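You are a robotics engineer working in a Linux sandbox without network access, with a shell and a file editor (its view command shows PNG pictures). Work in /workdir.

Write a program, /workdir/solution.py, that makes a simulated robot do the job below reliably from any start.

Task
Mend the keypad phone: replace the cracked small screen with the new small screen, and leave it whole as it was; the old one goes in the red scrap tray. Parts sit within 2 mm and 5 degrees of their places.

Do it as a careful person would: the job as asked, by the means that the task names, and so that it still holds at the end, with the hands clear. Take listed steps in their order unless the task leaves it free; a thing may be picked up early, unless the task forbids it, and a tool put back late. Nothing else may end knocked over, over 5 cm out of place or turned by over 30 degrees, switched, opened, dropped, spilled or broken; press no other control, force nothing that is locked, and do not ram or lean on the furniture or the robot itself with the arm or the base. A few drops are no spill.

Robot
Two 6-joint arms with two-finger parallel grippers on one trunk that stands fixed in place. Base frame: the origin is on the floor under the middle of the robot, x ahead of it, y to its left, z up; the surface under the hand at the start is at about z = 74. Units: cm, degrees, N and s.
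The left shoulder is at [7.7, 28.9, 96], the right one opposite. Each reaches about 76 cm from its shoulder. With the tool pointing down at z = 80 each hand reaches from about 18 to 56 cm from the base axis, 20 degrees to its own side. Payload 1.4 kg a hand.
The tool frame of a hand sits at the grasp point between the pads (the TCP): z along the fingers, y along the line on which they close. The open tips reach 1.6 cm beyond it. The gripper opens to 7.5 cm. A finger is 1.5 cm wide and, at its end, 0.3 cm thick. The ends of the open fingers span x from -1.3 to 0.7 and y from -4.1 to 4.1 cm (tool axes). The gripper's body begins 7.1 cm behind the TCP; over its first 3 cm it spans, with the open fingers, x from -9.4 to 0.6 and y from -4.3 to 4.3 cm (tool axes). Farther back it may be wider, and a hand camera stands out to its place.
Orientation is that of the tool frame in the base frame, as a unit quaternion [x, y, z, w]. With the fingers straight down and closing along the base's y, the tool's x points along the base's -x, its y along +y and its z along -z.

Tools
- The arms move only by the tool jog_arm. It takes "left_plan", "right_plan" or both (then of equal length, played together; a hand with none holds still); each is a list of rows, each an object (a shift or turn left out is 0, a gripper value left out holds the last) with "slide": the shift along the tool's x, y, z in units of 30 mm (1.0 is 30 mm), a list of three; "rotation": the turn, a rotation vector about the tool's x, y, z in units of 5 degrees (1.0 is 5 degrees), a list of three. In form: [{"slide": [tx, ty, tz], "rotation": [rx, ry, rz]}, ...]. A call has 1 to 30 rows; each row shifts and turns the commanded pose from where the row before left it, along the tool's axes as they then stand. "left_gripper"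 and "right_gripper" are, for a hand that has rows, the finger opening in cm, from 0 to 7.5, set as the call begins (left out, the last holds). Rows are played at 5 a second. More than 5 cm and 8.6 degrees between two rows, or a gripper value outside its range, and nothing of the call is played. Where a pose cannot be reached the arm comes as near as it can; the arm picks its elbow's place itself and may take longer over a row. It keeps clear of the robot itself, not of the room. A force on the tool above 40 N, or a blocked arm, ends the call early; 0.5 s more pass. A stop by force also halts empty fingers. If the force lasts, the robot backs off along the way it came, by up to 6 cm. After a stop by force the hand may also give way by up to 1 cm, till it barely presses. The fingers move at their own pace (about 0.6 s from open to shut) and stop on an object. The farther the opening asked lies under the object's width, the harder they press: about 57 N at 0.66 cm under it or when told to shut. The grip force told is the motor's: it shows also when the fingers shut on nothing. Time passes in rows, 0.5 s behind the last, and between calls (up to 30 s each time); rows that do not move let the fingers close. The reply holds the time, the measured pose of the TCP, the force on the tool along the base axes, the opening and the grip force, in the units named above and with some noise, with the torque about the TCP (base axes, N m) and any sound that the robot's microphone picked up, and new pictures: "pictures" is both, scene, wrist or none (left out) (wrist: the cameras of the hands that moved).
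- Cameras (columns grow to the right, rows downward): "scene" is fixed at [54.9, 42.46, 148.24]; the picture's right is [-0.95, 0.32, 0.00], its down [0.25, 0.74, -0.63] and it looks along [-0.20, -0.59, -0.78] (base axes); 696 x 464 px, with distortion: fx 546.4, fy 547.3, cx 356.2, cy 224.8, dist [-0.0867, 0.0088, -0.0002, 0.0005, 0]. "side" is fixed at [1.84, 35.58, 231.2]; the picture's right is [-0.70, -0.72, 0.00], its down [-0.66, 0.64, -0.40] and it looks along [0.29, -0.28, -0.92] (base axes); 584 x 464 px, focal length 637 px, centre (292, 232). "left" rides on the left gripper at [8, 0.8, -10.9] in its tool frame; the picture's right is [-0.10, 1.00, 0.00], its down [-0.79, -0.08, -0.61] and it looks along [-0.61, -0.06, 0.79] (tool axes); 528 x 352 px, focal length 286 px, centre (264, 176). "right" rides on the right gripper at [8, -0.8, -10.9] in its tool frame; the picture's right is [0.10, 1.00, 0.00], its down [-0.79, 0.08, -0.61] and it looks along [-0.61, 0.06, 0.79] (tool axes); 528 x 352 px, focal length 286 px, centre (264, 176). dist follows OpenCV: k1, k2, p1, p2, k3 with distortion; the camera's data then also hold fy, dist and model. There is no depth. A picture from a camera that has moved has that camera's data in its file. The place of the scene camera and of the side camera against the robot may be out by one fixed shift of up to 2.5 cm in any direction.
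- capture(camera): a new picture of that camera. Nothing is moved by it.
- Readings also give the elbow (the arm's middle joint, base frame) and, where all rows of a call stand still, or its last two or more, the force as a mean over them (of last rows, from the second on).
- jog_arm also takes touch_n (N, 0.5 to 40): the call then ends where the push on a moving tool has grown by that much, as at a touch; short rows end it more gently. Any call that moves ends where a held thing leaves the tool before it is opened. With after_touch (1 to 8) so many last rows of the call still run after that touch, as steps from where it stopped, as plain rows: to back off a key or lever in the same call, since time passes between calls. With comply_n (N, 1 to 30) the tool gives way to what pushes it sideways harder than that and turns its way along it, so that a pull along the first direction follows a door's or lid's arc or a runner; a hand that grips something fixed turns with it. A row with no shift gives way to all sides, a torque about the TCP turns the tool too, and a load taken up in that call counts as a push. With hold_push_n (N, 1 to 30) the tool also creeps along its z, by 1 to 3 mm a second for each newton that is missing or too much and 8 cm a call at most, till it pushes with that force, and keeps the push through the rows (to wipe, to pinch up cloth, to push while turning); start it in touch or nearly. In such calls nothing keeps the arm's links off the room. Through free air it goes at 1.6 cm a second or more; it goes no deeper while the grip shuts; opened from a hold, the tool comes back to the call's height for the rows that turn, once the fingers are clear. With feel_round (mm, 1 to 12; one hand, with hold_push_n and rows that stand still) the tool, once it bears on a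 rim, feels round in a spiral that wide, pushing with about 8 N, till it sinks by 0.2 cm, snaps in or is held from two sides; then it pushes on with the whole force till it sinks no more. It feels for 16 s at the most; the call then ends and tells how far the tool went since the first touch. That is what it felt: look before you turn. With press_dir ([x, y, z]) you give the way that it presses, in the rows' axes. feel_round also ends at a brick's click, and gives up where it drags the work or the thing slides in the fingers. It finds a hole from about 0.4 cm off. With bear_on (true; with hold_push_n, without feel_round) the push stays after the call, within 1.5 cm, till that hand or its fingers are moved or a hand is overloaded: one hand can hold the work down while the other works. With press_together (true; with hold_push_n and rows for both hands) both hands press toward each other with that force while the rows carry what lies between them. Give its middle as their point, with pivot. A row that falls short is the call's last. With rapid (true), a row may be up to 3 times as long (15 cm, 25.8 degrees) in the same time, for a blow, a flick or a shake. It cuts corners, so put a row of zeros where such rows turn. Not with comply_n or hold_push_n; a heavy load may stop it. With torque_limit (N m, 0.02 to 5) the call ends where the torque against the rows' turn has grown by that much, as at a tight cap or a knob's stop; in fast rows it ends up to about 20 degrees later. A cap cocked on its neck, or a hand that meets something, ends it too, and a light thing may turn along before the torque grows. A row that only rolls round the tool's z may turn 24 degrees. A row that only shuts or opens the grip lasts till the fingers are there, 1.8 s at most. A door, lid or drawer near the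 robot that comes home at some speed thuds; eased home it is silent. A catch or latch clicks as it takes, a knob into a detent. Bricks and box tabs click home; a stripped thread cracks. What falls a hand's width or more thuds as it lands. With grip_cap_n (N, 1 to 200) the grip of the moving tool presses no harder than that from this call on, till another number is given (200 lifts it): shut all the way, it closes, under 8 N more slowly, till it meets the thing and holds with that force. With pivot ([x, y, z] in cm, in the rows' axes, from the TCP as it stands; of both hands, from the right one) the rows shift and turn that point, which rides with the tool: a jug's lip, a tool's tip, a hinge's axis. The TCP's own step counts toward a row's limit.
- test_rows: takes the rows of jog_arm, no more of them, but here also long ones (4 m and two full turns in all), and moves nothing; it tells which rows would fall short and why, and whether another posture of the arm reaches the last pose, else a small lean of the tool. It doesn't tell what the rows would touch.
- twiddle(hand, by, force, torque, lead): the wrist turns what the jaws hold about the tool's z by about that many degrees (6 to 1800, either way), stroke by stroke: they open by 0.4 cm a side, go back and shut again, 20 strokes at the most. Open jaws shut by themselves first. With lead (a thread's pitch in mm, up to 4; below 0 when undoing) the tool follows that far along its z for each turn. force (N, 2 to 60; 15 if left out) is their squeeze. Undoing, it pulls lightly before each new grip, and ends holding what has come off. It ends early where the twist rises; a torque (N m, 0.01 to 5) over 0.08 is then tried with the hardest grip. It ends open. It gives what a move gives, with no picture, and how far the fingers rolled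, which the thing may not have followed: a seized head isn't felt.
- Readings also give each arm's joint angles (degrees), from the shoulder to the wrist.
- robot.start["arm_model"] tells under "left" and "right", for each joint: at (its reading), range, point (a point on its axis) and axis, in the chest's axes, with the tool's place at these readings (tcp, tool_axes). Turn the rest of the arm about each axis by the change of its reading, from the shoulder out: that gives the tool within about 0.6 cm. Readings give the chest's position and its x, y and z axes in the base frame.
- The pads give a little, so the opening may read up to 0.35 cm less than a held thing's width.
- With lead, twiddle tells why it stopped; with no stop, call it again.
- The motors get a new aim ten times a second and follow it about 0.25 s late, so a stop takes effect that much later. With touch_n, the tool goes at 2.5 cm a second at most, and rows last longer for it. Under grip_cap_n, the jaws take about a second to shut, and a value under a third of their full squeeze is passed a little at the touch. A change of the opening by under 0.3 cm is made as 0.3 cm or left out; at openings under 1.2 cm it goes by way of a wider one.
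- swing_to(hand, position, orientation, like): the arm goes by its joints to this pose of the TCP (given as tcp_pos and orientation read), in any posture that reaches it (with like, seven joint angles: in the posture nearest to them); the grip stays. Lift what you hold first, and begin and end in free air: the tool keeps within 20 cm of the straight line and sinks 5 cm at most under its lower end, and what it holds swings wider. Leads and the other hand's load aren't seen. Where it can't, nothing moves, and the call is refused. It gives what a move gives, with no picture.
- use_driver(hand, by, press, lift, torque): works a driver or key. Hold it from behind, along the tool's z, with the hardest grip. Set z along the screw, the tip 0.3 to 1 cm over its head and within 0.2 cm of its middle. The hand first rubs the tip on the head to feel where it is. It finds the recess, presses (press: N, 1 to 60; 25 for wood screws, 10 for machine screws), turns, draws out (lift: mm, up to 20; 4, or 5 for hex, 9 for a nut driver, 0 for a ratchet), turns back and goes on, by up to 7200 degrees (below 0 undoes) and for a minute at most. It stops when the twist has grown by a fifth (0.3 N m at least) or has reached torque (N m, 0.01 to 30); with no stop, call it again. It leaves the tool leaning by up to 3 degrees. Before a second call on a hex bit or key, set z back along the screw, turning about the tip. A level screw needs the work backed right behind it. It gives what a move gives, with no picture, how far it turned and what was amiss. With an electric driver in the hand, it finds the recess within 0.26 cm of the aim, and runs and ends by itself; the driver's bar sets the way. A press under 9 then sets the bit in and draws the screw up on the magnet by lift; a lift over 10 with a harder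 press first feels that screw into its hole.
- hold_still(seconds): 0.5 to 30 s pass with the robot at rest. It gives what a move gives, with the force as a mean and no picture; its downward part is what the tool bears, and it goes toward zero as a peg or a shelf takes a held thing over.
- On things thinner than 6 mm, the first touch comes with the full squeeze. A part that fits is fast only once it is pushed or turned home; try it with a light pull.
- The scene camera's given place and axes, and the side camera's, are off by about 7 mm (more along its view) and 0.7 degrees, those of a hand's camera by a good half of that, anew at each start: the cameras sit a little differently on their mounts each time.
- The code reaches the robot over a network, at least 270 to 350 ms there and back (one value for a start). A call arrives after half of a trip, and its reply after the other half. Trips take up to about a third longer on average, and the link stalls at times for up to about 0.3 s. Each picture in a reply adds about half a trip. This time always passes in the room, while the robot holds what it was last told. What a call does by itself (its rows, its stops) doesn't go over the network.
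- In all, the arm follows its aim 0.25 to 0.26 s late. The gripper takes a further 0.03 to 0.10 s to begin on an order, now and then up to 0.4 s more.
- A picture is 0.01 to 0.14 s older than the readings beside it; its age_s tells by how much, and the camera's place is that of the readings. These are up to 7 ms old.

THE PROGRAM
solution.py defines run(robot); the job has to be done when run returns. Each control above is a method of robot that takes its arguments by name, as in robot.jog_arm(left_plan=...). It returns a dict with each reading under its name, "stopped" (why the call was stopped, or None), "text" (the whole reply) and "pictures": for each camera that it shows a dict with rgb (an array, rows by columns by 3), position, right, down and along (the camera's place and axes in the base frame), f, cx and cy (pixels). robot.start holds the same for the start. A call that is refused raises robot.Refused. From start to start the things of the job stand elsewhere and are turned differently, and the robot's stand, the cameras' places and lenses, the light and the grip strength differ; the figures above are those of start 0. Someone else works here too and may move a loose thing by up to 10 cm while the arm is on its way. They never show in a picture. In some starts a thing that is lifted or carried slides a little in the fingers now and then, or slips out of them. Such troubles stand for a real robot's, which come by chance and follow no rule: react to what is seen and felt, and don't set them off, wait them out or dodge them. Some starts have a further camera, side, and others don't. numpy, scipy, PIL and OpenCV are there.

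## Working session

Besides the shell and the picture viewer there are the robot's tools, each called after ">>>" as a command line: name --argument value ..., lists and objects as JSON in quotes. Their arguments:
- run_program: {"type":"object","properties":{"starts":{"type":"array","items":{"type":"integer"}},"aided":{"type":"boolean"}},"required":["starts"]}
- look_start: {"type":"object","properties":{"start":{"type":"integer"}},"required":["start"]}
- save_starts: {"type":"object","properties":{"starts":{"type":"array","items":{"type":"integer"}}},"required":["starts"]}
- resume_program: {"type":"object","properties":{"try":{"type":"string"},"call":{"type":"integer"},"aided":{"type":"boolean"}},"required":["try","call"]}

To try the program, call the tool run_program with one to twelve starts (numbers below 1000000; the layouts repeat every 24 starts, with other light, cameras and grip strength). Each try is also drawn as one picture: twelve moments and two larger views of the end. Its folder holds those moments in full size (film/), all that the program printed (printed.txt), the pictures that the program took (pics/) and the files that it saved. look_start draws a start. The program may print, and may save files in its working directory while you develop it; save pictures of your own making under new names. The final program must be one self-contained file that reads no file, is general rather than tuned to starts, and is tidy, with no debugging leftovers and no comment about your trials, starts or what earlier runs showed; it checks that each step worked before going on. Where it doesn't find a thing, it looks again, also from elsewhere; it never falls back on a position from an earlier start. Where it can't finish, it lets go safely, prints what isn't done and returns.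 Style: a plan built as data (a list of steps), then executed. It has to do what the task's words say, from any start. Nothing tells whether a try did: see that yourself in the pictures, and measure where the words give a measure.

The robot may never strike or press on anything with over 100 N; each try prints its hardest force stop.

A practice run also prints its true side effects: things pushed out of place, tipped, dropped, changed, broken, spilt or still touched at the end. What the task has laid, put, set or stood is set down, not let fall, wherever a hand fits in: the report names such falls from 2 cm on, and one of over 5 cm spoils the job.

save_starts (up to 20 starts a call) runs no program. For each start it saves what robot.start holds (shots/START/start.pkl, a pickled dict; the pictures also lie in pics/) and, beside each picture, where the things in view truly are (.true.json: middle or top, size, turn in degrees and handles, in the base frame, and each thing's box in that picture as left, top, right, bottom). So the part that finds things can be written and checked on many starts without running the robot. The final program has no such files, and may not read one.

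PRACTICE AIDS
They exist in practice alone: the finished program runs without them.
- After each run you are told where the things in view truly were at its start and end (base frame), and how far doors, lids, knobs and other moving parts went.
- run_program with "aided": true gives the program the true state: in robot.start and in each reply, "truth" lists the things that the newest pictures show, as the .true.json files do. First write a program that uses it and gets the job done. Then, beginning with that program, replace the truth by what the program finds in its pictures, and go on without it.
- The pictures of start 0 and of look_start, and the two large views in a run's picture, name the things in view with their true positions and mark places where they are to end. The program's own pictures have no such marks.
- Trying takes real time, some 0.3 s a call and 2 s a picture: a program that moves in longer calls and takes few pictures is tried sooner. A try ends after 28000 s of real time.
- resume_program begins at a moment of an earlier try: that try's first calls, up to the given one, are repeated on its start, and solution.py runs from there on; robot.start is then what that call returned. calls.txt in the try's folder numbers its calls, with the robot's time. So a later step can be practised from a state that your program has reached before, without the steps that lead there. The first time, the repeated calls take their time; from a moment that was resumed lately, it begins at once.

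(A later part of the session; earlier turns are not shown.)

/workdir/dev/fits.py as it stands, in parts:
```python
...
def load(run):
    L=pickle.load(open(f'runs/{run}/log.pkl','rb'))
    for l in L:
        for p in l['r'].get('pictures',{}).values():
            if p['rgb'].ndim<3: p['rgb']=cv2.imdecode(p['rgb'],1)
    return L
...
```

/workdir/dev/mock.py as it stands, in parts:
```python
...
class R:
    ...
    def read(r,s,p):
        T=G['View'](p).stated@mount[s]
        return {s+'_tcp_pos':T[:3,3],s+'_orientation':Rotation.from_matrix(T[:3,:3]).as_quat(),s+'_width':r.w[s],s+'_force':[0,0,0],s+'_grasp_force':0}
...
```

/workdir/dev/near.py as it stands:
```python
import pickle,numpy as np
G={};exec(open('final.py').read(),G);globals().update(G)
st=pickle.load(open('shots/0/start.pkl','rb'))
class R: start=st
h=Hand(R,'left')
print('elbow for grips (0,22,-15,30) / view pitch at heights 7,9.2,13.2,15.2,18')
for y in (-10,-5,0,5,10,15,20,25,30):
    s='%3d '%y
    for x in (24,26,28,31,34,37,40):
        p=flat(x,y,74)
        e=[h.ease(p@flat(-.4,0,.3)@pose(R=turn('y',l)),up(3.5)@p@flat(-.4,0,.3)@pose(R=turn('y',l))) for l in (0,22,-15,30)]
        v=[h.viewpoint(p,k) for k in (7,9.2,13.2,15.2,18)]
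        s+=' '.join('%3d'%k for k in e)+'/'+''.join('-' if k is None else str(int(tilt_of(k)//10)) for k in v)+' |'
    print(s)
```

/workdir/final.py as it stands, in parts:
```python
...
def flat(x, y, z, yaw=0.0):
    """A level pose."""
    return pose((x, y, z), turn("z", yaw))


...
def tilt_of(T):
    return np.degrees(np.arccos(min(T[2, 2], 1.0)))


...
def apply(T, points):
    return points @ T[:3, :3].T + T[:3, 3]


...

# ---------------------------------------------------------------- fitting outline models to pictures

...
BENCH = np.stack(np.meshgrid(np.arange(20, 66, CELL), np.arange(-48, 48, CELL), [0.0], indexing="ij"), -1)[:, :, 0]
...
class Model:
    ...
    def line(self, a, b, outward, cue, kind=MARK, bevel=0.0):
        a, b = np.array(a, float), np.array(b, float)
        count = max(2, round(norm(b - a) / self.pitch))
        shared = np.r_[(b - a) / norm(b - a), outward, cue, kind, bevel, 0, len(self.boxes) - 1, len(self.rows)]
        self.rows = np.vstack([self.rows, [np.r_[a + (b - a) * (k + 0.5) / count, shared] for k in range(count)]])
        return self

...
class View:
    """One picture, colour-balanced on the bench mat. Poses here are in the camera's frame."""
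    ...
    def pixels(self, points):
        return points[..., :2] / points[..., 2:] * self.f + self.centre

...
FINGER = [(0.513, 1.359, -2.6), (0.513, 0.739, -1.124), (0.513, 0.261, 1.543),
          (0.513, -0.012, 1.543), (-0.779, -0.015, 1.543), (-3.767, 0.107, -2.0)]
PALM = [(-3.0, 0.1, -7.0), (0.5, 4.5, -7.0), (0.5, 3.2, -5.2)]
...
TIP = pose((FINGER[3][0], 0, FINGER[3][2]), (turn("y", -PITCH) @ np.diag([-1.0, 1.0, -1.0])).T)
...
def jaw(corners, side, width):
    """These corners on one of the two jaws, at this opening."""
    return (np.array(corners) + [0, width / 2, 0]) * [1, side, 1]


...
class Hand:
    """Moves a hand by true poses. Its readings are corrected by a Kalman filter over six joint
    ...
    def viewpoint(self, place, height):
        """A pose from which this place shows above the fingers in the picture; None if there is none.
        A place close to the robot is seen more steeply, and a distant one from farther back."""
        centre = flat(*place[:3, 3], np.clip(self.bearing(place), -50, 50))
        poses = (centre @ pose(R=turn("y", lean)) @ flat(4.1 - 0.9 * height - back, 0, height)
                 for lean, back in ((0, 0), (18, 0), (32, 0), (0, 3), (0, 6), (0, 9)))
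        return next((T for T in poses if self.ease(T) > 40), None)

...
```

>>> run_program --starts '[16,18,19,20,21,22]' --aided true

```text
start 16: the program ran to its end; ended at 420 s after 271 calls; force stops 0; side effects: none; picture: runs/047_start16/film.png
truly, at the start (base frame, cm): new small screen middle [56.2, 22.8, 75.3], turned -76.0 degrees; steel carrier middle [51.0, 4.0, 76.9], turned -90.0 degrees; keypad middle [48.4, 4.0, 77.4], turned -90.0 degrees; keypad phone body middle [51.0, 4.0, 76.3], turned -90.0 degrees; blue phone cover middle [51.0, 4.0, 77.0], turned -90.0 degrees; cracked small screen middle [53.6, 4.0, 76.8], turned -90.0 degrees; red scrap tray top [48.7, -14.0, 74.4], turned -79.0 degrees; red scrap tray middle [48.7, -14.0, 74.5], turned -79.0 degrees; phone clamp middle [51.0, 4.0, 75.2], turned -90.0 degrees; blue parts tray middle [56.2, 22.8, 74.5], turned -76.0 degrees
truly, at the end (base frame, cm): new small screen middle [53.6, 4.0, 76.8], turned -90.0 degrees; steel carrier middle [51.0, 4.0, 76.9], turned -90.0 degrees; keypad middle [48.4, 4.0, 77.4], turned -90.0 degrees; keypad phone body middle [51.0, 4.0, 76.3], turned -90.0 degrees; blue phone cover middle [51.0, 4.0, 77.0], turned -90.0 degrees; cracked small screen middle [48.8, -14.1, 74.6], turned -69.0 degrees; red scrap tray top [48.7, -14.0, 74.4], turned -79.0 degrees; red scrap tray middle [48.7, -14.0, 74.5], turned -79.0 degrees; blue parts tray middle [56.2, 22.8, 74.5], turned -76.0 degrees; phone clamp middle [51.0, 4.0, 75.2], turned -90.0 degrees
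staged carrier [26.2  6. ]
put the carrier back: the carrier is not where it was
The phone is mended.

start 18: the program ran to its end; ended at 495 s after 297 calls; force stops 0; side effects: none; picture: runs/047_start18/film.png
truly, at the start (base frame, cm): new small screen middle [47.8, 19.2, 75.3], turned -91.0 degrees; steel carrier middle [51.0, -6.0, 76.9], turned -90.0 degrees; keypad middle [48.4, -6.0, 77.4], turned -90.0 degrees; keypad phone body middle [51.0, -6.0, 76.3], turned -90.0 degrees; blue phone cover middle [51.0, -6.0, 77.0], turned -90.0 degrees; cracked small screen middle [53.6, -6.0, 76.8], turned -90.0 degrees; red scrap tray top [46.3, -24.1, 74.4], turned -92.0 degrees; blue parts tray middle [47.8, 19.2, 74.5], turned -91.0 degrees; red scrap tray middle [46.3, -24.1, 74.5], turned -92.0 degrees; phone clamp middle [51.0, -6.0, 75.2], turned -90.0 degrees
truly, at the end (base frame, cm): new small screen middle [53.6, -6.0, 76.8], turned -90.0 degrees; steel carrier middle [51.0, -6.0, 76.9], turned -90.0 degrees; keypad middle [48.4, -6.0, 77.4], turned -90.0 degrees; keypad phone body middle [51.0, -6.0, 76.3], turned -90.0 degrees; blue phone cover middle [51.0, -6.0, 77.0], turned -90.0 degrees; cracked small screen middle [46.4, -24.2, 74.6], turned -82.0 degrees; red scrap tray top [46.3, -24.1, 74.4], turned -92.0 degrees; red scrap tray middle [46.3, -24.1, 74.5], turned -92.0 degrees; blue parts tray middle [47.8, 19.2, 74.5], turned -91.0 degrees; phone clamp middle [51.0, -6.0, 75.2], turned -90.0 degrees
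staged carrier [25.6 -7.4]
put the carrier back: the carrier is not where it was
The phone is mended.

start 19: the program ran to its end; ended at 426 s after 277 calls; force stops 0; side effects: none; picture: runs/047_start19/film.png
truly, at the start (base frame, cm): new small screen middle [44.9, 39.1, 75.3], turned -118.0 degrees; steel carrier middle [51.0, 14.0, 76.9], turned -90.0 degrees; keypad middle [48.4, 14.0, 77.4], turned -90.0 degrees; keypad phone body middle [51.0, 14.0, 76.3], turned -90.0 degrees; blue phone cover middle [51.0, 14.0, 77.0], turned -90.0 degrees; cracked small screen middle [53.6, 14.0, 76.8], turned -90.0 degrees; red scrap tray top [54.5, -3.9, 74.4], turned -82.0 degrees; blue parts tray middle [44.9, 39.1, 74.5], turned -118.0 degrees; phone clamp middle [51.0, 14.0, 75.2], turned -90.0 degrees; red scrap tray middle [54.5, -3.9, 74.5], turned -82.0 degrees; keypad phone leaflet middle [78.1, 21.2, 87.3], turned -88.0 degrees
truly, at the end (base frame, cm): new small screen middle [53.6, 14.0, 76.8], turned -90.0 degrees; steel carrier middle [51.0, 14.0, 76.9], turned -90.0 degrees; keypad middle [48.4, 14.1, 77.4], turned -90.0 degrees; keypad phone body middle [51.0, 14.0, 76.3], turned -90.0 degrees; blue phone cover middle [51.0, 14.0, 77.0], turned -90.0 degrees; cracked small screen middle [54.5, -4.0, 74.6], turned -65.0 degrees; red scrap tray top [54.5, -3.8, 74.4], turned -82.0 degrees; blue parts tray middle [44.9, 39.1, 74.5], turned -118.0 degrees; phone clamp middle [51.0, 14.0, 75.2], turned -90.0 degrees; red scrap tray middle [54.5, -3.8, 74.5], turned -82.0 degrees
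staged carrier [25.4  3.9]
put the carrier back: the carrier is not where it was
The phone is mended.

start 20: the program ran to its end; ended at 388 s after 253 calls; force stops 0; side effects: none; picture: runs/047_start20/film.png
truly, at the start (base frame, cm): new small screen middle [43.9, 15.8, 75.3], turned -73.0 degrees; steel carrier middle [51.0, -6.0, 76.9], turned -90.0 degrees; keypad middle [48.4, -6.0, 77.4], turned -90.0 degrees; keypad phone body middle [51.0, -6.0, 76.3], turned -90.0 degrees; blue phone cover middle [51.0, -6.0, 77.0], turned -90.0 degrees; cracked small screen middle [53.6, -6.0, 76.8], turned -90.0 degrees; red scrap tray top [48.6, -31.1, 74.4], turned -62.0 degrees; red scrap tray middle [48.6, -31.1, 74.5], turned -62.0 degrees; phone clamp middle [51.0, -6.0, 75.2], turned -90.0 degrees; blue parts tray middle [43.9, 15.8, 74.5], turned -73.0 degrees
truly, at the end (base frame, cm): new small screen middle [53.6, -6.0, 76.8], turned -90.0 degrees; steel carrier middle [51.0, -6.0, 76.9], turned -90.0 degrees; keypad middle [48.4, -6.0, 77.4], turned -90.0 degrees; keypad phone body middle [51.0, -6.0, 76.3], turned -90.0 degrees; blue phone cover middle [51.0, -6.0, 77.0], turned -90.0 degrees; cracked small screen middle [48.6, -31.2, 74.6], turned -89.0 degrees; red scrap tray top [48.6, -31.1, 74.4], turned -62.0 degrees; blue parts tray middle [43.9, 15.8, 74.5], turned -73.0 degrees; red scrap tray middle [48.6, -31.1, 74.5], turned -62.0 degrees; phone clamp middle [51.0, -6.0, 75.2], turned -90.0 degrees
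staged carrier [26.3 -4.3]
put the carrier back: the carrier is not where it was
The phone is mended.

start 21: the program ran to its end; ended at 573 s after 319 calls; force stops 0; side effects: none; picture: runs/047_start21/film.png
truly, at the start (base frame, cm): new small screen middle [47.5, 23.8, 75.3], turned -72.0 degrees; steel carrier middle [51.0, 4.0, 76.9], turned -90.0 degrees; keypad middle [48.4, 4.0, 77.4], turned -90.0 degrees; keypad phone body middle [51.0, 4.0, 76.3], turned -90.0 degrees; blue phone cover middle [51.0, 4.0, 77.0], turned -90.0 degrees; cracked small screen middle [53.6, 4.0, 76.8], turned -90.0 degrees; red scrap tray top [51.9, -21.3, 74.4], turned -76.0 degrees; blue parts tray middle [47.5, 23.8, 74.5], turned -72.0 degrees; red scrap tray middle [51.9, -21.3, 74.5], turned -76.0 degrees; phone clamp middle [51.0, 4.0, 75.2], turned -90.0 degrees
truly, at the end (base frame, cm): new small screen middle [53.6, 4.0, 76.8], turned -90.0 degrees; steel carrier middle [51.0, 4.0, 76.9], turned -90.0 degrees; keypad middle [48.4, 4.0, 77.4], turned -90.0 degrees; keypad phone body middle [51.0, 4.0, 76.3], turned -90.0 degrees; blue phone cover middle [51.0, 4.0, 77.0], turned -90.0 degrees; cracked small screen middle [52.1, -21.5, 74.6], turned -79.0 degrees; red scrap tray top [51.9, -21.3, 74.4], turned -76.0 degrees; blue parts tray middle [47.5, 23.8, 74.5], turned -72.0 degrees; red scrap tray middle [51.9, -21.3, 74.5], turned -76.0 degrees; phone clamp middle [51.0, 4.0, 75.2], turned -90.0 degrees
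staged carrier [25.   8.2]
put the cracked screen in the scrap tray: the cracked screen is not where it was
put the carrier back: the carrier is not where it was
The phone is mended.

start 22: the program ran to its end; ended at 1457 s after 610 calls; force stops 0; side effects: none; picture: runs/047_start22/film.png
truly, at the start (base frame, cm): new small screen middle [50.6, 20.0, 75.3], turned -123.0 degrees; steel carrier middle [51.0, -6.0, 76.9], turned -90.0 degrees; keypad middle [48.4, -6.0, 77.4], turned -90.0 degrees; keypad phone body middle [51.0, -6.0, 76.3], turned -90.0 degrees; blue phone cover middle [51.0, -6.0, 77.0], turned -90.0 degrees; cracked small screen middle [53.6, -6.0, 76.8], turned -90.0 degrees; red scrap tray top [52.0, -25.3, 74.4], turned -91.0 degrees; red scrap tray middle [52.0, -25.3, 74.5], turned -91.0 degrees; phone clamp middle [51.0, -6.0, 75.2], turned -90.0 degrees; blue parts tray middle [50.6, 20.0, 74.5], turned -123.0 degrees
truly, at the end (base frame, cm): new small screen middle [53.6, -6.0, 76.8], turned -90.0 degrees; steel carrier middle [25.4, -21.3, 74.4], turned -84.0 degrees; keypad middle [22.8, -21.5, 74.9], turned -83.0 degrees; keypad phone body middle [51.0, -6.0, 76.3], turned -90.0 degrees; blue phone cover middle [35.4, -13.8, 74.5], turned -91.0 degrees; cracked small screen middle [52.4, -25.3, 74.6], turned -85.0 degrees; red scrap tray top [52.0, -25.3, 74.4], turned -91.0 degrees; red scrap tray middle [52.0, -25.3, 74.5], turned -91.0 degrees; blue parts tray middle [50.6, 20.0, 74.5], turned -123.0 degrees; phone clamp middle [51.0, -6.0, 75.2], turned -90.0 degrees
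staged carrier [ 25.9 -21.3]
put the carrier back: the carrier is not where it was
put the carrier back: the keypad is not where it was
put the carrier back: the carrier is not where it was
put the carrier back: the carrier is not to be seen
put the carrier back: the carrier is not to be seen
put the carrier back: the carrier is not to be seen
put the carrier back: the carrier is not to be seen
put the carrier back: the carrier is not to be seen
Not done: put the carrier back; put the keypad back if it has come off the carrier; put the cover back; press the cover home; see that the cracked screen is still in the scrap tray
```

```bash
cd /workdir && awk '/carrier is not where/{f=1} f{print; n++} n>150{exit}' runs/047_start22/trace.txt | grep -v "identify.*False" | cut -c1-190
```

```text
#160 !!TROUBLE the carrier is not where it was
#160 == find carrier right
#162 spot right carrier [54.75 -8.25 74.   18.  ]
#164 spot right carrier [54.   -8.75 74.   18.  ]
#164 see carrier 0.12 tip [-2.18 -0.24  8.74 -0.07 -0.31  6.21] at [54.   -8.75 74.    0.    0.   18.  ] true [25.4, -21.3, 74.4] 6.0 0
#164 spot right carrier [54.   -8.75 74.   18.  ]
#166 spot right carrier [52.75 -9.   74.   12.  ]
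#166 see carrier 0.43 tip [-5.36 -1.39 12.62  0.18  0.   12.38] at [52.75 -9.   74.    0.    0.   12.  ] true [25.4, -21.3, 74.4] 6.0 0
#166 spot right carrier [52.75 -9.   74.   12.  ]
#168 spot right carrier [ 45.25  -6.25  74.   -78.  ]
#168 see carrier 0.21 tip [  6.98  -2.22  14.68   0.08   0.06 102.84] at [ 45.25  -6.25  74.     0.     0.   -78.  ] true [25.4, -21.3, 74.4] 6.0 0
#170 spot right carrier [45. -6. 74. 84.]
#172 spot right carrier [45.25 -5.75 74.   84.  ]
#172 see carrier 0.25 tip [ -2.08   3.55   8.65  -0.02   0.16 -52.32] at [45.25 -5.75 74.    0.    0.   84.  ] true [25.4, -21.3, 74.4] 6.0 0
#172 spot right carrier [45.25 -5.75 74.   84.  ]
#174 spot right carrier [45.25 -5.75 74.   84.  ]
#174 see carrier 0.20 tip [ -3.97   5.94  12.54  -0.17  -0.06 -51.96] at [45.25 -5.75 74.    0.    0.   84.  ] true [25.4, -21.3, 74.4] 6.0 0
#174 spot right carrier [45.25 -5.75 74.   84.  ]
#176 spot right carrier [45.25 -5.75 74.   84.  ]
#176 see carrier 0.27 tip [ -4.94   7.33  14.69  -0.12   0.05 -51.73] at [45.25 -5.75 74.    0.    0.   84.  ] true [25.4, -21.3, 74.4] 6.0 0
#178 spot right carrier None
#180 spot right carrier [ 45.  -13.   77.5 -24. ]
#182 spot right carrier [64.   6.  77.5 36. ]
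#182 spot right carrier [64.   6.  77.5 36. ]
#184 spot right carrier [ 65.75  10.    77.5  -90.  ]
#184 spot right carrier [ 65.75  10.    77.5  -90.  ]
#186 spot right carrier [42.  -7.  77.5 84. ]
#188 spot right carrier [ 64.75 -15.    77.5  -72.  ]
#188 spot right carrier [ 64.75 -15.    77.5  -72.  ]
#190 spot right carrier None
#190 spot right carrier None
#192 spot right carrier [ 43.75 -12.5   77.5  -24.  ]
#194 spot right carrier [ 45.  -10.   77.5   6. ]
#194 see carrier 0.61 tip [-8.21 -4.84  7.03 -4.12 -4.24 20.6 ] at [47.01 -8.75 77.43  2.4   6.73  4.47] true [25.4, -21.3, 74.4] 6.0 0
#194   framed 1.00
#194 identify carrier True need 0.8
#194 == pick right carrier 
#196 see carrier 0.38 tip [-0.41  0.19  3.41 -0.15  0.09  0.15] at [47.01 -8.75 77.43  2.4   6.73  4.47] true [25.4, -21.3, 74.4] 6.0 0
#196 see carrier 0.77 tip [-1.91 -1.64  4.22  3.28  2.92  4.48] at [48.2  -7.6  77.25 -1.11  3.95  0.15] true [25.4, -21.3, 74.4] 6.0 0
#196 !!TROUBLE the keypad is not where it was
#196 == find keypad right
#198 spot right keypad None
#200 spot right keypad None
#202 spot right keypad None
#204 spot right keypad None
#206 spot right keypad None
#208 spot right keypad None
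#211 spot left keypad None
#213 spot left keypad [ 24.   -22.25  74.     0.  ]
#214    TEXT ['left hand out of reach, approached as far as the arm can: row 9 (row 9: the arm would meet'] [-0.2, 1.3, 0.4]
#214 !!TROUBLE the left hand was stopped: out of reach
#215 spot left keypad [ 24.  -21.5  75.2   6. ]
#215 see keypad 0.97 tip [  4.94   7.57   9.43   1.03   0.98 -55.41] at [ 23.99 -21.74  75.07  -1.6    0.     7.1 ] true [22.8, -21.5, 74.9] 7.0 0
#215   framed 1.00
#215 see keypad 0.97 tip [  4.98   7.62   9.15  -0.02   0.58 -55.54] at [ 23.94 -21.46  74.91  -0.     0.     7.1 ] true [22.8, -21.5, 74.9] 7.0 0
#215 identify keypad True need 0.8
#215 == put_aside keypad
#215 == pick right carrier 
#218 see carrier 0.34 tip [-0.29 -0.02  3.42  0.21 -0.23  0.43] at [48.2  -7.6  77.25 -1.11  3.95  0.15] true [25.4, -21.3, 74.4] 6.0 0
#218 !!TROUBLE the carrier is not where it was
#218 == put_aside keypad
#218 == find carrier right
#220 spot right carrier [ 43.25  -7.5   74.   -84.  ]
#222 spot right carrier [ 52.5  -10.25  74.    12.  ]
#222 see carrier 0.42 tip [-11.42   3.15   8.74  -0.11   0.48  19.4 ] at [ 52.5  -10.25  74.     0.     0.    12.  ] true [25.4, -21.3, 74.4] 6.0 0
#222 spot right carrier [ 52.5  -10.25  74.    12.  ]
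#224 spot right carrier [ 51.75 -10.    74.    12.  ]
#224 see carrier 0.29 tip [-6.07 -1.83 12.68 -0.04 -0.29 11.7 ] at [ 51.75 -10.    74.     0.     0.    12.  ] true [25.4, -21.3, 74.4] 6.0 0
#224 spot right carrier [ 51.75 -10.    74.    12.  ]
#226 spot right carrier [ 51.5 -10.   74.   12. ]
#226 see carrier 0.40 tip [-7.94 -1.9  14.57  0.03 -0.29 11.95] at [ 51.5 -10.   74.    0.    0.   12. ] true [25.4, -21.3, 74.4] 6.0 0
#228 spot right carrier [42.75 -7.25 74.   84.  ]
#230 spot right carrier [43.5 -7.  74.  84. ]
#230 see carrier 0.27 tip [ -2.03   4.14   8.71  -0.02   0.3  -51.77] at [43.5 -7.  74.   0.   0.  84. ] true [25.4, -21.3, 74.4] 6.0 0
#230 spot right carrier [43.5 -7.  74.  84. ]
#232 spot right carrier [43.25 -7.5  74.   84.  ]
#232 see carrier 0.32 tip [ -3.33   5.76  12.48  -0.13   0.27 -52.05] at [43.25 -7.5  74.    0.    0.   84.  ] true [25.4, -21.3, 74.4] 6.0 0
#232 spot right carrier [43.25 -7.5  74.   84.  ]
#234 spot right carrier [43.  -7.5 74.  84. ]
#234 see carrier 0.22 tip [ -5.06   7.32  14.55   0.13   0.21 -52.59] at [43.  -7.5 74.   0.   0.  84. ] true [25.4, -21.3, 74.4] 6.0 0
#236 spot right carrier [64.25 -2.5  77.5  60.  ]
#238 spot right carrier [64.25 -5.25 77.5  84.  ]
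#238 see carrier 0.23 tip [ -3.33  11.44   8.76   0.02  -0.33 -58.57] at [64.25 -5.25 77.5   0.    0.   84.  ] true [25.4, -21.3, 74.4] 6.0 0
#238 spot right carrier [64.25 -5.25 77.5  84.  ]
#240 spot right carrier [ 65.75   9.75  75.2  -90.  ]
#240 spot right carrier [ 65.75   9.75  75.2  -90.  ]
#242 spot right carrier [64.   -3.25 76.5  72.  ]
#244 spot right carrier [ 64.5    0.25  76.5  -72.  ]
#244 see carrier 0.25 tip [  5.23 -11.47   8.73   0.2   -0.3   96.9 ] at [ 64.5    0.25  76.5    0.     0.   -72.  ] true [25.4, -21.3, 74.4] 6.0 0
#244 spot right carrier [ 64.5    0.25  76.5  -72.  ]
#246 spot right carrier None
#246 spot right carrier None
#248 spot right carrier [ 64.25 -12.    77.5   78.  ]
#250 spot right carrier None
#250 spot right carrier None
#252 spot right carrier [ 65.75 -13.5   77.5   24.  ]
#254 spot right carrier None
#254 spot right carrier None
#257 spot left carrier [ 45.5  -6.   74.  -84. ]
#259 spot left carrier [ 45.75  -6.    74.   -84.  ]
#259 see carrier 0.26 tip [-2.38 -2.98  8.79 -0.39  0.03 41.45] at [ 45.75  -6.    74.     0.     0.   -84.  ] true [25.4, -21.3, 74.4] 6.0 0
#259 spot left carrier [ 45.75  -6.    74.   -84.  ]
#261 spot left carrier [ 45.5  -6.   74.  -84. ]
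#261 see carrier 0.26 tip [-4.82 -4.82 12.35 -0.37  0.05 41.35] at [ 45.5  -6.   74.    0.    0.  -84. ] true [25.4, -21.3, 74.4] 6.0 0
#261 spot left carrier [ 45.5  -6.   74.  -84. ]
#263 spot left carrier [ 45.75  -6.    74.   -84.  ]
#263 see carrier 0.25 tip [-6.07 -6.43 14.48  0.07  0.11 41.28] at [ 45.75  -6.    74.     0.     0.   -84.  ] true [25.4, -21.3, 74.4] 6.0 0
#265 spot left carrier [ 55.5   -2.75  74.   -18.  ]
#267 spot left carrier [ 54.5  -3.   74.  -12. ]
#267 see carrier 0.23 tip [ -2.11   1.73   8.82  -0.08  -0.13 -21.96] at [ 54.5  -3.   74.    0.    0.  -12. ] true [25.4, -21.3, 74.4] 6.0 0
#267 spot left carrier [ 54.5  -3.   74.  -12. ]
#269 spot left carrier [ 55.25  -3.25  74.   -18.  ]
#269 see carrier 0.26 tip [ -7.     2.11  12.59  -0.12   0.16 -16.61] at [ 55.25  -3.25  74.     0.     0.   -18.  ] true [25.4, -21.3, 74.4] 6.0 0
#269 spot left carrier [ 55.25  -3.25  74.   -18.  ]
#271 spot left carrier [ 55.25  -3.    74.   -18.  ]
#271 see carrier 0.22 tip [ -7.8    2.35  14.56  -0.13  -0.05 -16.35] at [ 55.25  -3.    74.     0.     0.   -18.  ] true [25.4, -21.3, 74.4] 6.0 0
#273 spot left carrier [45.75  1.5  77.5  24.  ]
#275 spot left carrier [46.25 -1.25 77.5  -6.  ]
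#275 see carrier 0.42 tip [ -3.72   4.76   8.76   0.14   0.01 -29.88] at [46.25 -1.25 77.5   0.    0.   -6.  ] true [25.4, -21.3, 74.4] 6.0 0
#275 spot left carrier [46.25 -1.25 77.5  -6.  ]
#277 spot left carrier [46.5 -1.5 77.5 -6. ]
#277 see carrier 0.34 tip [ -5.88   4.47  12.6    0.09   0.11 -32.11] at [46.5 -1.5 77.5  0.   0.  -6. ] true [25.4, -21.3, 74.4] 6.0 0
```

```bash
cd /workdir && python dev/near.py; awk '/screen is not where/{f=1} f{print; n++} n>40{exit}' runs/047_start21/trace.txt | cut -c1-190;  grep -B14 "screen is not where" runs/047_start21/trace.txt | cut -c1-190
```

```text
elbow for grips (0,22,-15,30) / view pitch at heights 7,9.2,13.2,15.2,18
-10   0  75   0  68/011-- |  0  71   0  62/00111 |  0  66   0  55/00001 |  0  56   0  42/00000 | 75  44  89   0/00000 | 69   0  84   0/00000 | 60   0  79   0/00000 |
 -5   0  91   0  85/011-- |  0  88   0  80/00111 |  0  83   0  75/00001 |  0  76   0  66/00000 | 92  67 104  54/00000 | 86  56 100  37/00000 | 79  40  95   0/00000 |
  0   0 105   0  99/0113- |  0 101   0  94/00111 |  0  97   0  89/00001 |  0  90   0  81/00000 |105  82 117  72/00000 | 99  73 113  60/00000 | 93  62 108  45/00000 |
  5   0 116   0 110/0113- |  0 112   0 105/00111 |  0 108   0 101/00001 |  0 101   0  93/00000 |116  94 129  84/00000 |111  85 124  74/00000 |104  76 119  62/00000 |
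 10   0 126   0 119/01133 |  0 122   0 115/00111 |  0 117   0 110/00111 |  0 111   0 102/00001 |126 103 139  94/00000 |120  95 134  84/00000 |113  86 129  74/00000 |
 15   0 133   0 126/11133 |  0 129   0 122/01111 |  0 125   0 117/01111 |  0 118   0 109/00111 |134 110 148 101/00000 |127 102 142  92/00000 |120  93 136  82/00000 |
 20   0 139   0 132/11333 |  0 135   0 127/11113 |  0 130   0 122/01111 |  0 123   0 115/01111 |139 115 155 106/00111 |133 107 148  97/00000 |126  98 142  87/00000 |
 25   0 143   0 136/33333 |  0 138   0 131/11113 |  0 134   0 126/11111 |  0 126   0 118/01111 |143 119 159 109/00111 |136 110 152 100/00000 |129 101 146  90/00000 |
 30   0   0   0 137/33333 |  0 140   0 132/13113 |  0 135   0 127/11111 |  0 127   0 119/01111 |144 120 161 110/00111 |137 111 154 101/00010 |130 102 147  91/00000 |
#112 !!TROUBLE the cracked screen is not where it was
#112 == find cracked screen right
#114 spot right cracked screen [38.   5.5 75.2  6. ]
#116 spot right cracked screen [38.25  7.   74.    6.  ]
#116 see cracked screen 1.00 tip [-0.66 -2.11  6.31 -0.67  0.74 39.03] at [38.08  6.84 74.23  0.71 -0.62  7.9 ] true [37.6, 6.6, 74.3] 10.0 0
#116   framed 1.00
#116 see cracked screen 1.00 tip [-0.67 -2.1   6.2  -0.35  0.07 38.8 ] at [38.02  6.75 74.22  0.   -0.    8.06] true [37.6, 6.6, 74.3] 10.0 0
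#116 identify cracked screen True need 0.8
#116 == pick right cracked screen 
#118 see cracked screen 0.99 tip [-0.11  0.15  3.67 -0.1   0.83  0.89] at [38.17  6.59 74.21  0.01 -0.01  8.16] true [37.6, 6.6, 74.3] 10.0 0
#120 see cracked screen 1.00 tip [ 0.06  0.    1.34 -0.1   0.05 -0.13] at [38.17  6.59 74.21  0.01 -0.01  8.17] true [37.6, 6.6, 74.3] 10.0 0
#122 see cracked screen 0.97 tip [-0.04 -0.08 -0.07 -0.21  0.31 -0.03] at [38.16  6.6  74.21  0.01 -0.01  8.15] true [37.6, 6.6, 74.3] 10.0 0
#123 grip 3.09 29.9
#125 held cracked screen 1.00  [ 0.01  0.01  0.1   0.02 -0.31 -0.02] w 3.09 true [37.6, 6.6, 75.0] 10.0 0
#127 held cracked screen 1.00  [ 0.01  0.01  0.1   0.04 -0.67 -0.02] w 3.09 true [52.4, -21.6, 78.3] 11.0 1
#127 see scrap tray 1.00  at [ 52.34 -22.14  73.99  -0.02   0.01  11.48] true [51.9, -21.3, 74.5] 14.0 0
#127 == set_down right cracked screen 
#129 held cracked screen 1.00  [ 0.01  0.01  0.1   0.05 -0.37 -0.03] w 3.09 true [51.9, -21.6, 76.2] 11.0 1
#130    TEXT ['stopped in row 9 (right hand): the force on the tool changed by as much as was asked; the '] [-0.5, 0.6, 0.4]
#131 held cracked screen 1.00  [ 0.01  0.01  0.1   0.07 -0.25 -0.03] w 3.09 true [52.0, -21.5, 74.7] 11.0 0
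#136 see cracked screen 1.00 tip [-0.21  0.12  2.87  0.05  0.59 -0.04] at [ 52.49 -22.23  74.43  -0.     0.     9.6 ] true [52.1, -21.5, 74.6] 11.0 0
#136 == pick left new screen 
#139 see new screen 1.00 tip [ 0.21  0.07  3.87 -0.15  0.05  0.73] at [48.08 22.8  74.85  0.   -0.   18.09] true [47.5, 23.8, 75.3] 18.0 0
#141 see new screen 1.00 tip [-0.1   0.1   1.12 -0.17  0.22  0.32] at [48.08 22.8  74.85  0.   -0.   18.1 ] true [47.5, 23.8, 75.3] 18.0 0
#143 see new screen 1.00 tip [-0.07  0.06  0.09 -0.19  0.21  0.3 ] at [48.08 22.82 74.85  0.01 -0.   18.1 ] true [47.5, 23.8, 75.3] 18.0 0
#144 grip 3.09 30.5
#146 held new screen 1.00  [ 0.03 -0.03  0.   -0.03 -0.08  0.01] w 3.09 true [47.5, 23.9, 76.1] 18.0 0
#146 == insert left new screen
#148 held new screen 1.00  [ 0.03 -0.03  0.01  0.   -0.45 -0.  ] w 3.09 true [52.7, 9.5, 77.7] 1.0 1
#148 see phone 1.00  at [51.61  2.73 73.99 -0.01 -0.    0.17] new screen [-0.89  5.45  0.87  0.35 -0.84  0.28] F [-1.3, 0.4, -0.2] 
#150 held new screen 1.00  [ 0.02 -0.02  0.02  0.03 -0.46 -0.01] w 3.09 true [53.5, 4.2, 77.8] 0.0 1
#150 see phone 0.98  new screen [-0.05  0.16  0.99 -0.11 -0.06 -0.02] F [-1.9, 1.7, -0.7] 
#152 held new screen 1.00  [ 0.02 -0.03  0.01  0.05 -0.11 -0.01] w 3.09 true [53.4, 4.1, 77.2] 0.0 1
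#152 see phone 0.99  new screen [-0.09  0.13  0.43 -0.02  0.48 -0.07] F [-1.0, 1.5, 0.4] 
#154 held new screen 1.00  [ 0.01 -0.03  0.01  0.07 -0.06 -0.02] w 3.09 true [53.5, 4.1, 77.1] 0.0 1
#154 see phone 1.00  new screen [-0.06  0.05  0.27  0.25  0.23 -0.08] F [0.5, 0.2, -0.5] 
#156 held new screen 1.00  [ 0.01 -0.03  0.02  0.09 -0.11 -0.02] w 3.09 true [53.6, 3.9, 77.2] 0.0 1
#156 see phone 0.99  new screen [ 0.05 -0.07  0.38  0.14 -0.02 -0.15] F [-1.7, 2.0, -0.8] 
#158 held new screen 1.00  [ 0.01 -0.03  0.02  0.1  -0.1  -0.02] w 3.09 true [53.6, 3.9, 77.2] 0.0 1
#158 see phone 0.94  new screen [ 0.05 -0.07  0.38  0.1  -0.09 -0.15] F [0.1, -0.8, -0.3] 
#160 held new screen 1.00  [ 0.01 -0.03  0.02  0.12 -0.05 -0.02] w 3.09 true [53.4, 4.0, 77.0] 0.0 1
#96 == set_down left cracked screen 
#98 held cracked screen 1.00  [-0.13 -0.01 -0.04  0.05 -0.19 -0.03] w 3.09 true [35.3, 1.6, 75.6] 0.0 0
#99    TEXT ['stopped in row 8 (left hand): the force on the tool changed by as much as was asked; the c'] [0.0, -0.1, 1.9]
#100 held cracked screen 1.00  [-0.13 -0.01 -0.05  0.03 -0.09 -0.01] w 3.09 true [35.3, 1.5, 74.3] 0.0 0
#105 see cracked screen 0.99 tip [0.07 0.09 3.47 0.18 0.18 0.18] at [35.73  0.26 74.   -0.   -0.   -0.2 ] true [35.3, 1.5, 74.3] 0.0 0
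#105 == pick right cracked screen 
#105 == find cracked screen right
#108 spot right cracked screen [35.5  0.5 75.2 -6. ]
#110 spot right cracked screen [36.   1.5 74.  -6. ]
#110 see cracked screen 0.97 tip [-0.53 -1.81  6.65 -0.57  0.83 47.84] at [35.82  1.45 74.23  0.77 -0.5  -2.61] true [35.3, 1.5, 74.3] 0.0 0
#110   framed 1.00
#110 see cracked screen 0.95 tip [-0.53 -1.81  6.54 -0.18  0.25 47.67] at [35.78  1.4  74.21  0.    0.   -2.51] true [35.3, 1.5, 74.3] 0.0 0
#110 identify cracked screen True need 0.8
#112 see cracked screen 0.11 tip [ 0.01  0.16  3.74 -0.    0.11  0.18] at [35.78  1.4  74.21  0.    0.   -2.51] true [37.6, 6.6, 74.3] 10.0 0
#112 !!TROUBLE the cracked screen is not where it was
```

```bash
cd /workdir && python - <<'E'
import glob,re,collections,numpy as np
D=collections.defaultdict(list);F=collections.defaultdict(list)
for f in sorted(glob.glob('runs/0[34]*/trace.txt')):
    T=open(f).read().split('\n')
    for k,l in enumerate(T):
        m=re.match(r'(#\d+) identify (.*) (True|False)',l)
        if m:
            s=[float(x[1]) for x in (re.match(m[1]+r' see '+m[2]+r' ([\d.]+)',t) for t in T[max(0,k-4):k]) if x]
            fr=[t for t in T[max(0,k-3):k] if t.startswith(m[1]+'   framed')]
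            if s and m[3]=='True': D[m[2]].append((min(s),f[5:-10],m[1]))
            elif s and not fr: F[m[2]].append((max(s),f[5:-10],m[1]))
for n in D:
    print(n,len(D[n]),'lowest accepted',sorted(D[n])[:9])
    print('    rejected',len(F[n]),sorted(F[n])[::-1][:12])
E
grep -n "def viewpoint" -A8 src/c_hand.py; python - <<'E'
import pickle,numpy as np
G={};exec(open('/workdir/final.py').read(),G);globals().update(G)
st=pickle.load(open('/workdir/shots/0/start.pkl','rb'))
class R: start=st
h=Hand(R,'left');v=View(st['pictures']['left'])
import cv2
ims=[]
for x,y,ht in ((36,14,12),(36,14,18),(30,14,18),(30,14,14),(30,21,14),(29,4,15),(29,22,15),(50,12,19),(50,30,19),(37,4,19),(39,22,19)):
    T=h.viewpoint(flat(x,y,74),ht)
    if T is None: print(x,y,ht,None);continue
    cam=T@inv(TIP)@h.mount
    v.masked[:]=0
    for side in (-1,1):
        c=apply(inv(h.mount),jaw(FINGER+PALM,side,7.5));cv2.fillPoly(v.masked,[v.pixels(c).round().astype(np.int32)],1)
    v.masked[int(v.pixels(apply(inv(h.mount),np.array([0.5,0,-5.5])))[1]):]=1
    P=BENCH+(0,0,74);s=apply(inv(cam),P);px=v.pixels(s).astype(np.float32)
    vis=cv2.remap(np.float32(v.masked==0),np.where(s[...,2:]>3,px,-9).astype(np.float32),None,cv2.INTER_NEAREST,borderValue=0)
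    e=cam[:3,3]
    if e[0]<16.5: vis*= (e[2]+(74-e[2])*(16.5-e[0])/(P[...,0]-e[0]))>85.6
    im=cv2.cvtColor(np.uint8(vis*200),cv2.COLOR_GRAY2BGR)
    for g in range(20,66,10): cv2.line(im,(0,int((g-20)*4)),(383,int((g-20)*4)),(0,120,0))
    for g in range(-40,48,10): cv2.line(im,(int((g+48)*4),0),(int((g+48)*4),183),(0,120,0) if g else (255,0,0))
    cv2.circle(im,(int((y+48)*4),int((x-20)*4)),3,(0,0,255),-1);cv2.putText(im,'%d %d h%d tilt%d'%(x,y,ht,tilt_of(T)),(3,14),0,.45,(0,255,255));ims.append(cv2.copyMakeBorder(im,2,2,2,2,0,value=(0,0,255)))
ims+=[ims[0]*0]*(-len(ims)%4)
cv2.imwrite('/workdir/pics/a.png',np.vstack([np.hstack(ims[i:i+4]) for i in range(0,len(ims),4)]))
E
```

```text
phone 244 lowest accepted [(0.8, '032_start116', '#5'), (0.83, '032_start104', '#16'), (0.83, '046_start19', '#5'), (0.83, '046_start23', '#23'), (0.83, '047_start19', '#5'), (0.84, '045_start12', '#18'), (0.85, '033_start203', '#5'), (0.85, '046_start19', '#25'), (0.85, '046_start20', '#14')]
    rejected 0 []
new screen 134 lowest accepted [(0.56, '032_start137', '#9'), (0.65, '032_start150', '#9'), (0.75, '037_start246', '#11'), (0.77, '043_start6', '#11'), (0.79, '044_start6', '#11'), (0.79, '046_start23', '#9'), (0.81, '046_start22', '#9'), (0.82, '047_start22', '#9'), (0.84, '033_start202', '#9')]
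    rejected 9 [(0.48, '033_start209', '#13'), (0.47, '033_start209', '#11'), (0.29, '032_start110', '#13'), (0.22, '033_start206', '#11'), (0.22, '032_start110', '#9'), (0.2, '033_start206', '#13'), (0.2, '032_start110', '#11'), (0.19, '033_start209', '#9'), (0.16, '033_start206', '#9')]
scrap tray 181 lowest accepted [(0.96, '037_start236', '#22'), (1.0, '032_start104', '#20'), (1.0, '032_start104', '#202'), (1.0, '032_start105', '#238'), (1.0, '032_start105', '#29'), (1.0, '032_start110', '#214'), (1.0, '032_start110', '#26'), (1.0, '032_start116', '#210'), (1.0, '032_start116', '#22')]
    rejected 1 [(0.07, '032_start116', '#18')]
cracked screen 130 lowest accepted [(0.78, '039_start217', '#92'), (0.82, '046_start23', '#108'), (0.86, '037_start246', '#104'), (0.86, '039_start217', '#210'), (0.86, '046_start16', '#110'), (0.88, '032_start105', '#110'), (0.88, '033_start202', '#96'), (0.89, '033_start208', '#90'), (0.89, '037_start237', '#92')]
    rejected 0 []
carrier 25 lowest accepted [(0.61, '047_start22', '#194'), (0.63, '040_start239', '#166'), (0.64, '040_start239', '#188'), (0.65, '040_start239', '#174'), (0.65, '047_start21', '#229'), (0.66, '040_start239', '#182'), (0.68, '040_start239', '#160'), (0.68, '040_start239', '#196'), (0.7, '040_start239', '#152')]
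    rejected 144 [(0.96, '045_start8', '#143'), (0.9, '045_start8', '#97'), (0.82, '045_start8', '#99'), (0.82, '045_start8', '#145'), (0.81, '045_start8', '#147'), (0.8, '045_start8', '#101'), (0.54, '047_start22', '#542'), (0.52, '047_start21', '#193'), (0.5, '047_start18', '#198'), (0.46, '047_start22', '#348'), (0.45, '047_start22', '#291'), (0.45, '047_start18', '#200')]
cover 8 lowest accepted [(0.59, '046_start17', '#259'), (0.88, '046_start17', '#205'), (0.97, '046_start16', '#193'), (1.0, '037_start236', '#50'), (1.0, '037_start239', '#199'), (1.0, '046_start18', '#188'), (1.0, '046_start20', '#190'), (1.0, '046_start22', '#216')]
    rejected 86 [(0.36, '046_start17', '#589'), (0.35, '046_start17', '#605'), (0.35, '046_start17', '#442'), (0.35, '046_start17', '#347'), (0.35, '046_start17', '#264'), (0.35, '046_start17', '#245'), (0.35, '046_start17', '#185'), (0.34, '046_start17', '#349'), (0.34, '046_start17', '#221'), (0.33, '046_start17', '#577'), (0.33, '037_start239', '#189'), (0.32, '046_start17', '#495')]
keypad 24 lowest accepted [(0.91, '045_start11', '#59'), (0.97, '046_start23', '#157'), (0.97, '047_start22', '#215'), (0.98, '045_start10', '#152'), (0.98, '045_start14', '#156'), (1.0, '045_start13', '#78'), (1.0, '045_start15', '#66'), (1.0, '045_start8', '#57'), (1.0, '045_start9', '#164')]
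    rejected 0 []
102:    def viewpoint(self, place, height):
103-        """A pose from which this place shows above the fingers in the picture; None if there is none.
104-        A place close to the robot is seen more steeply, and a distant one from farther back."""
105-        centre = flat(*place[:3, 3], np.clip(self.bearing(place), -50, 50))
106-        poses = (centre @ pose(R=turn("y", lean)) @ flat(4.1 - 0.9 * height - back, 0, height)
107-                 for lean, back in ((0, 0), (18, 0), (32, 0), (0, 3), (0, 6), (0, 9)))
108-        return next((T for T in poses if self.ease(T) > 40), None)
109-
110-    def rows_to(self, tip, step):
```

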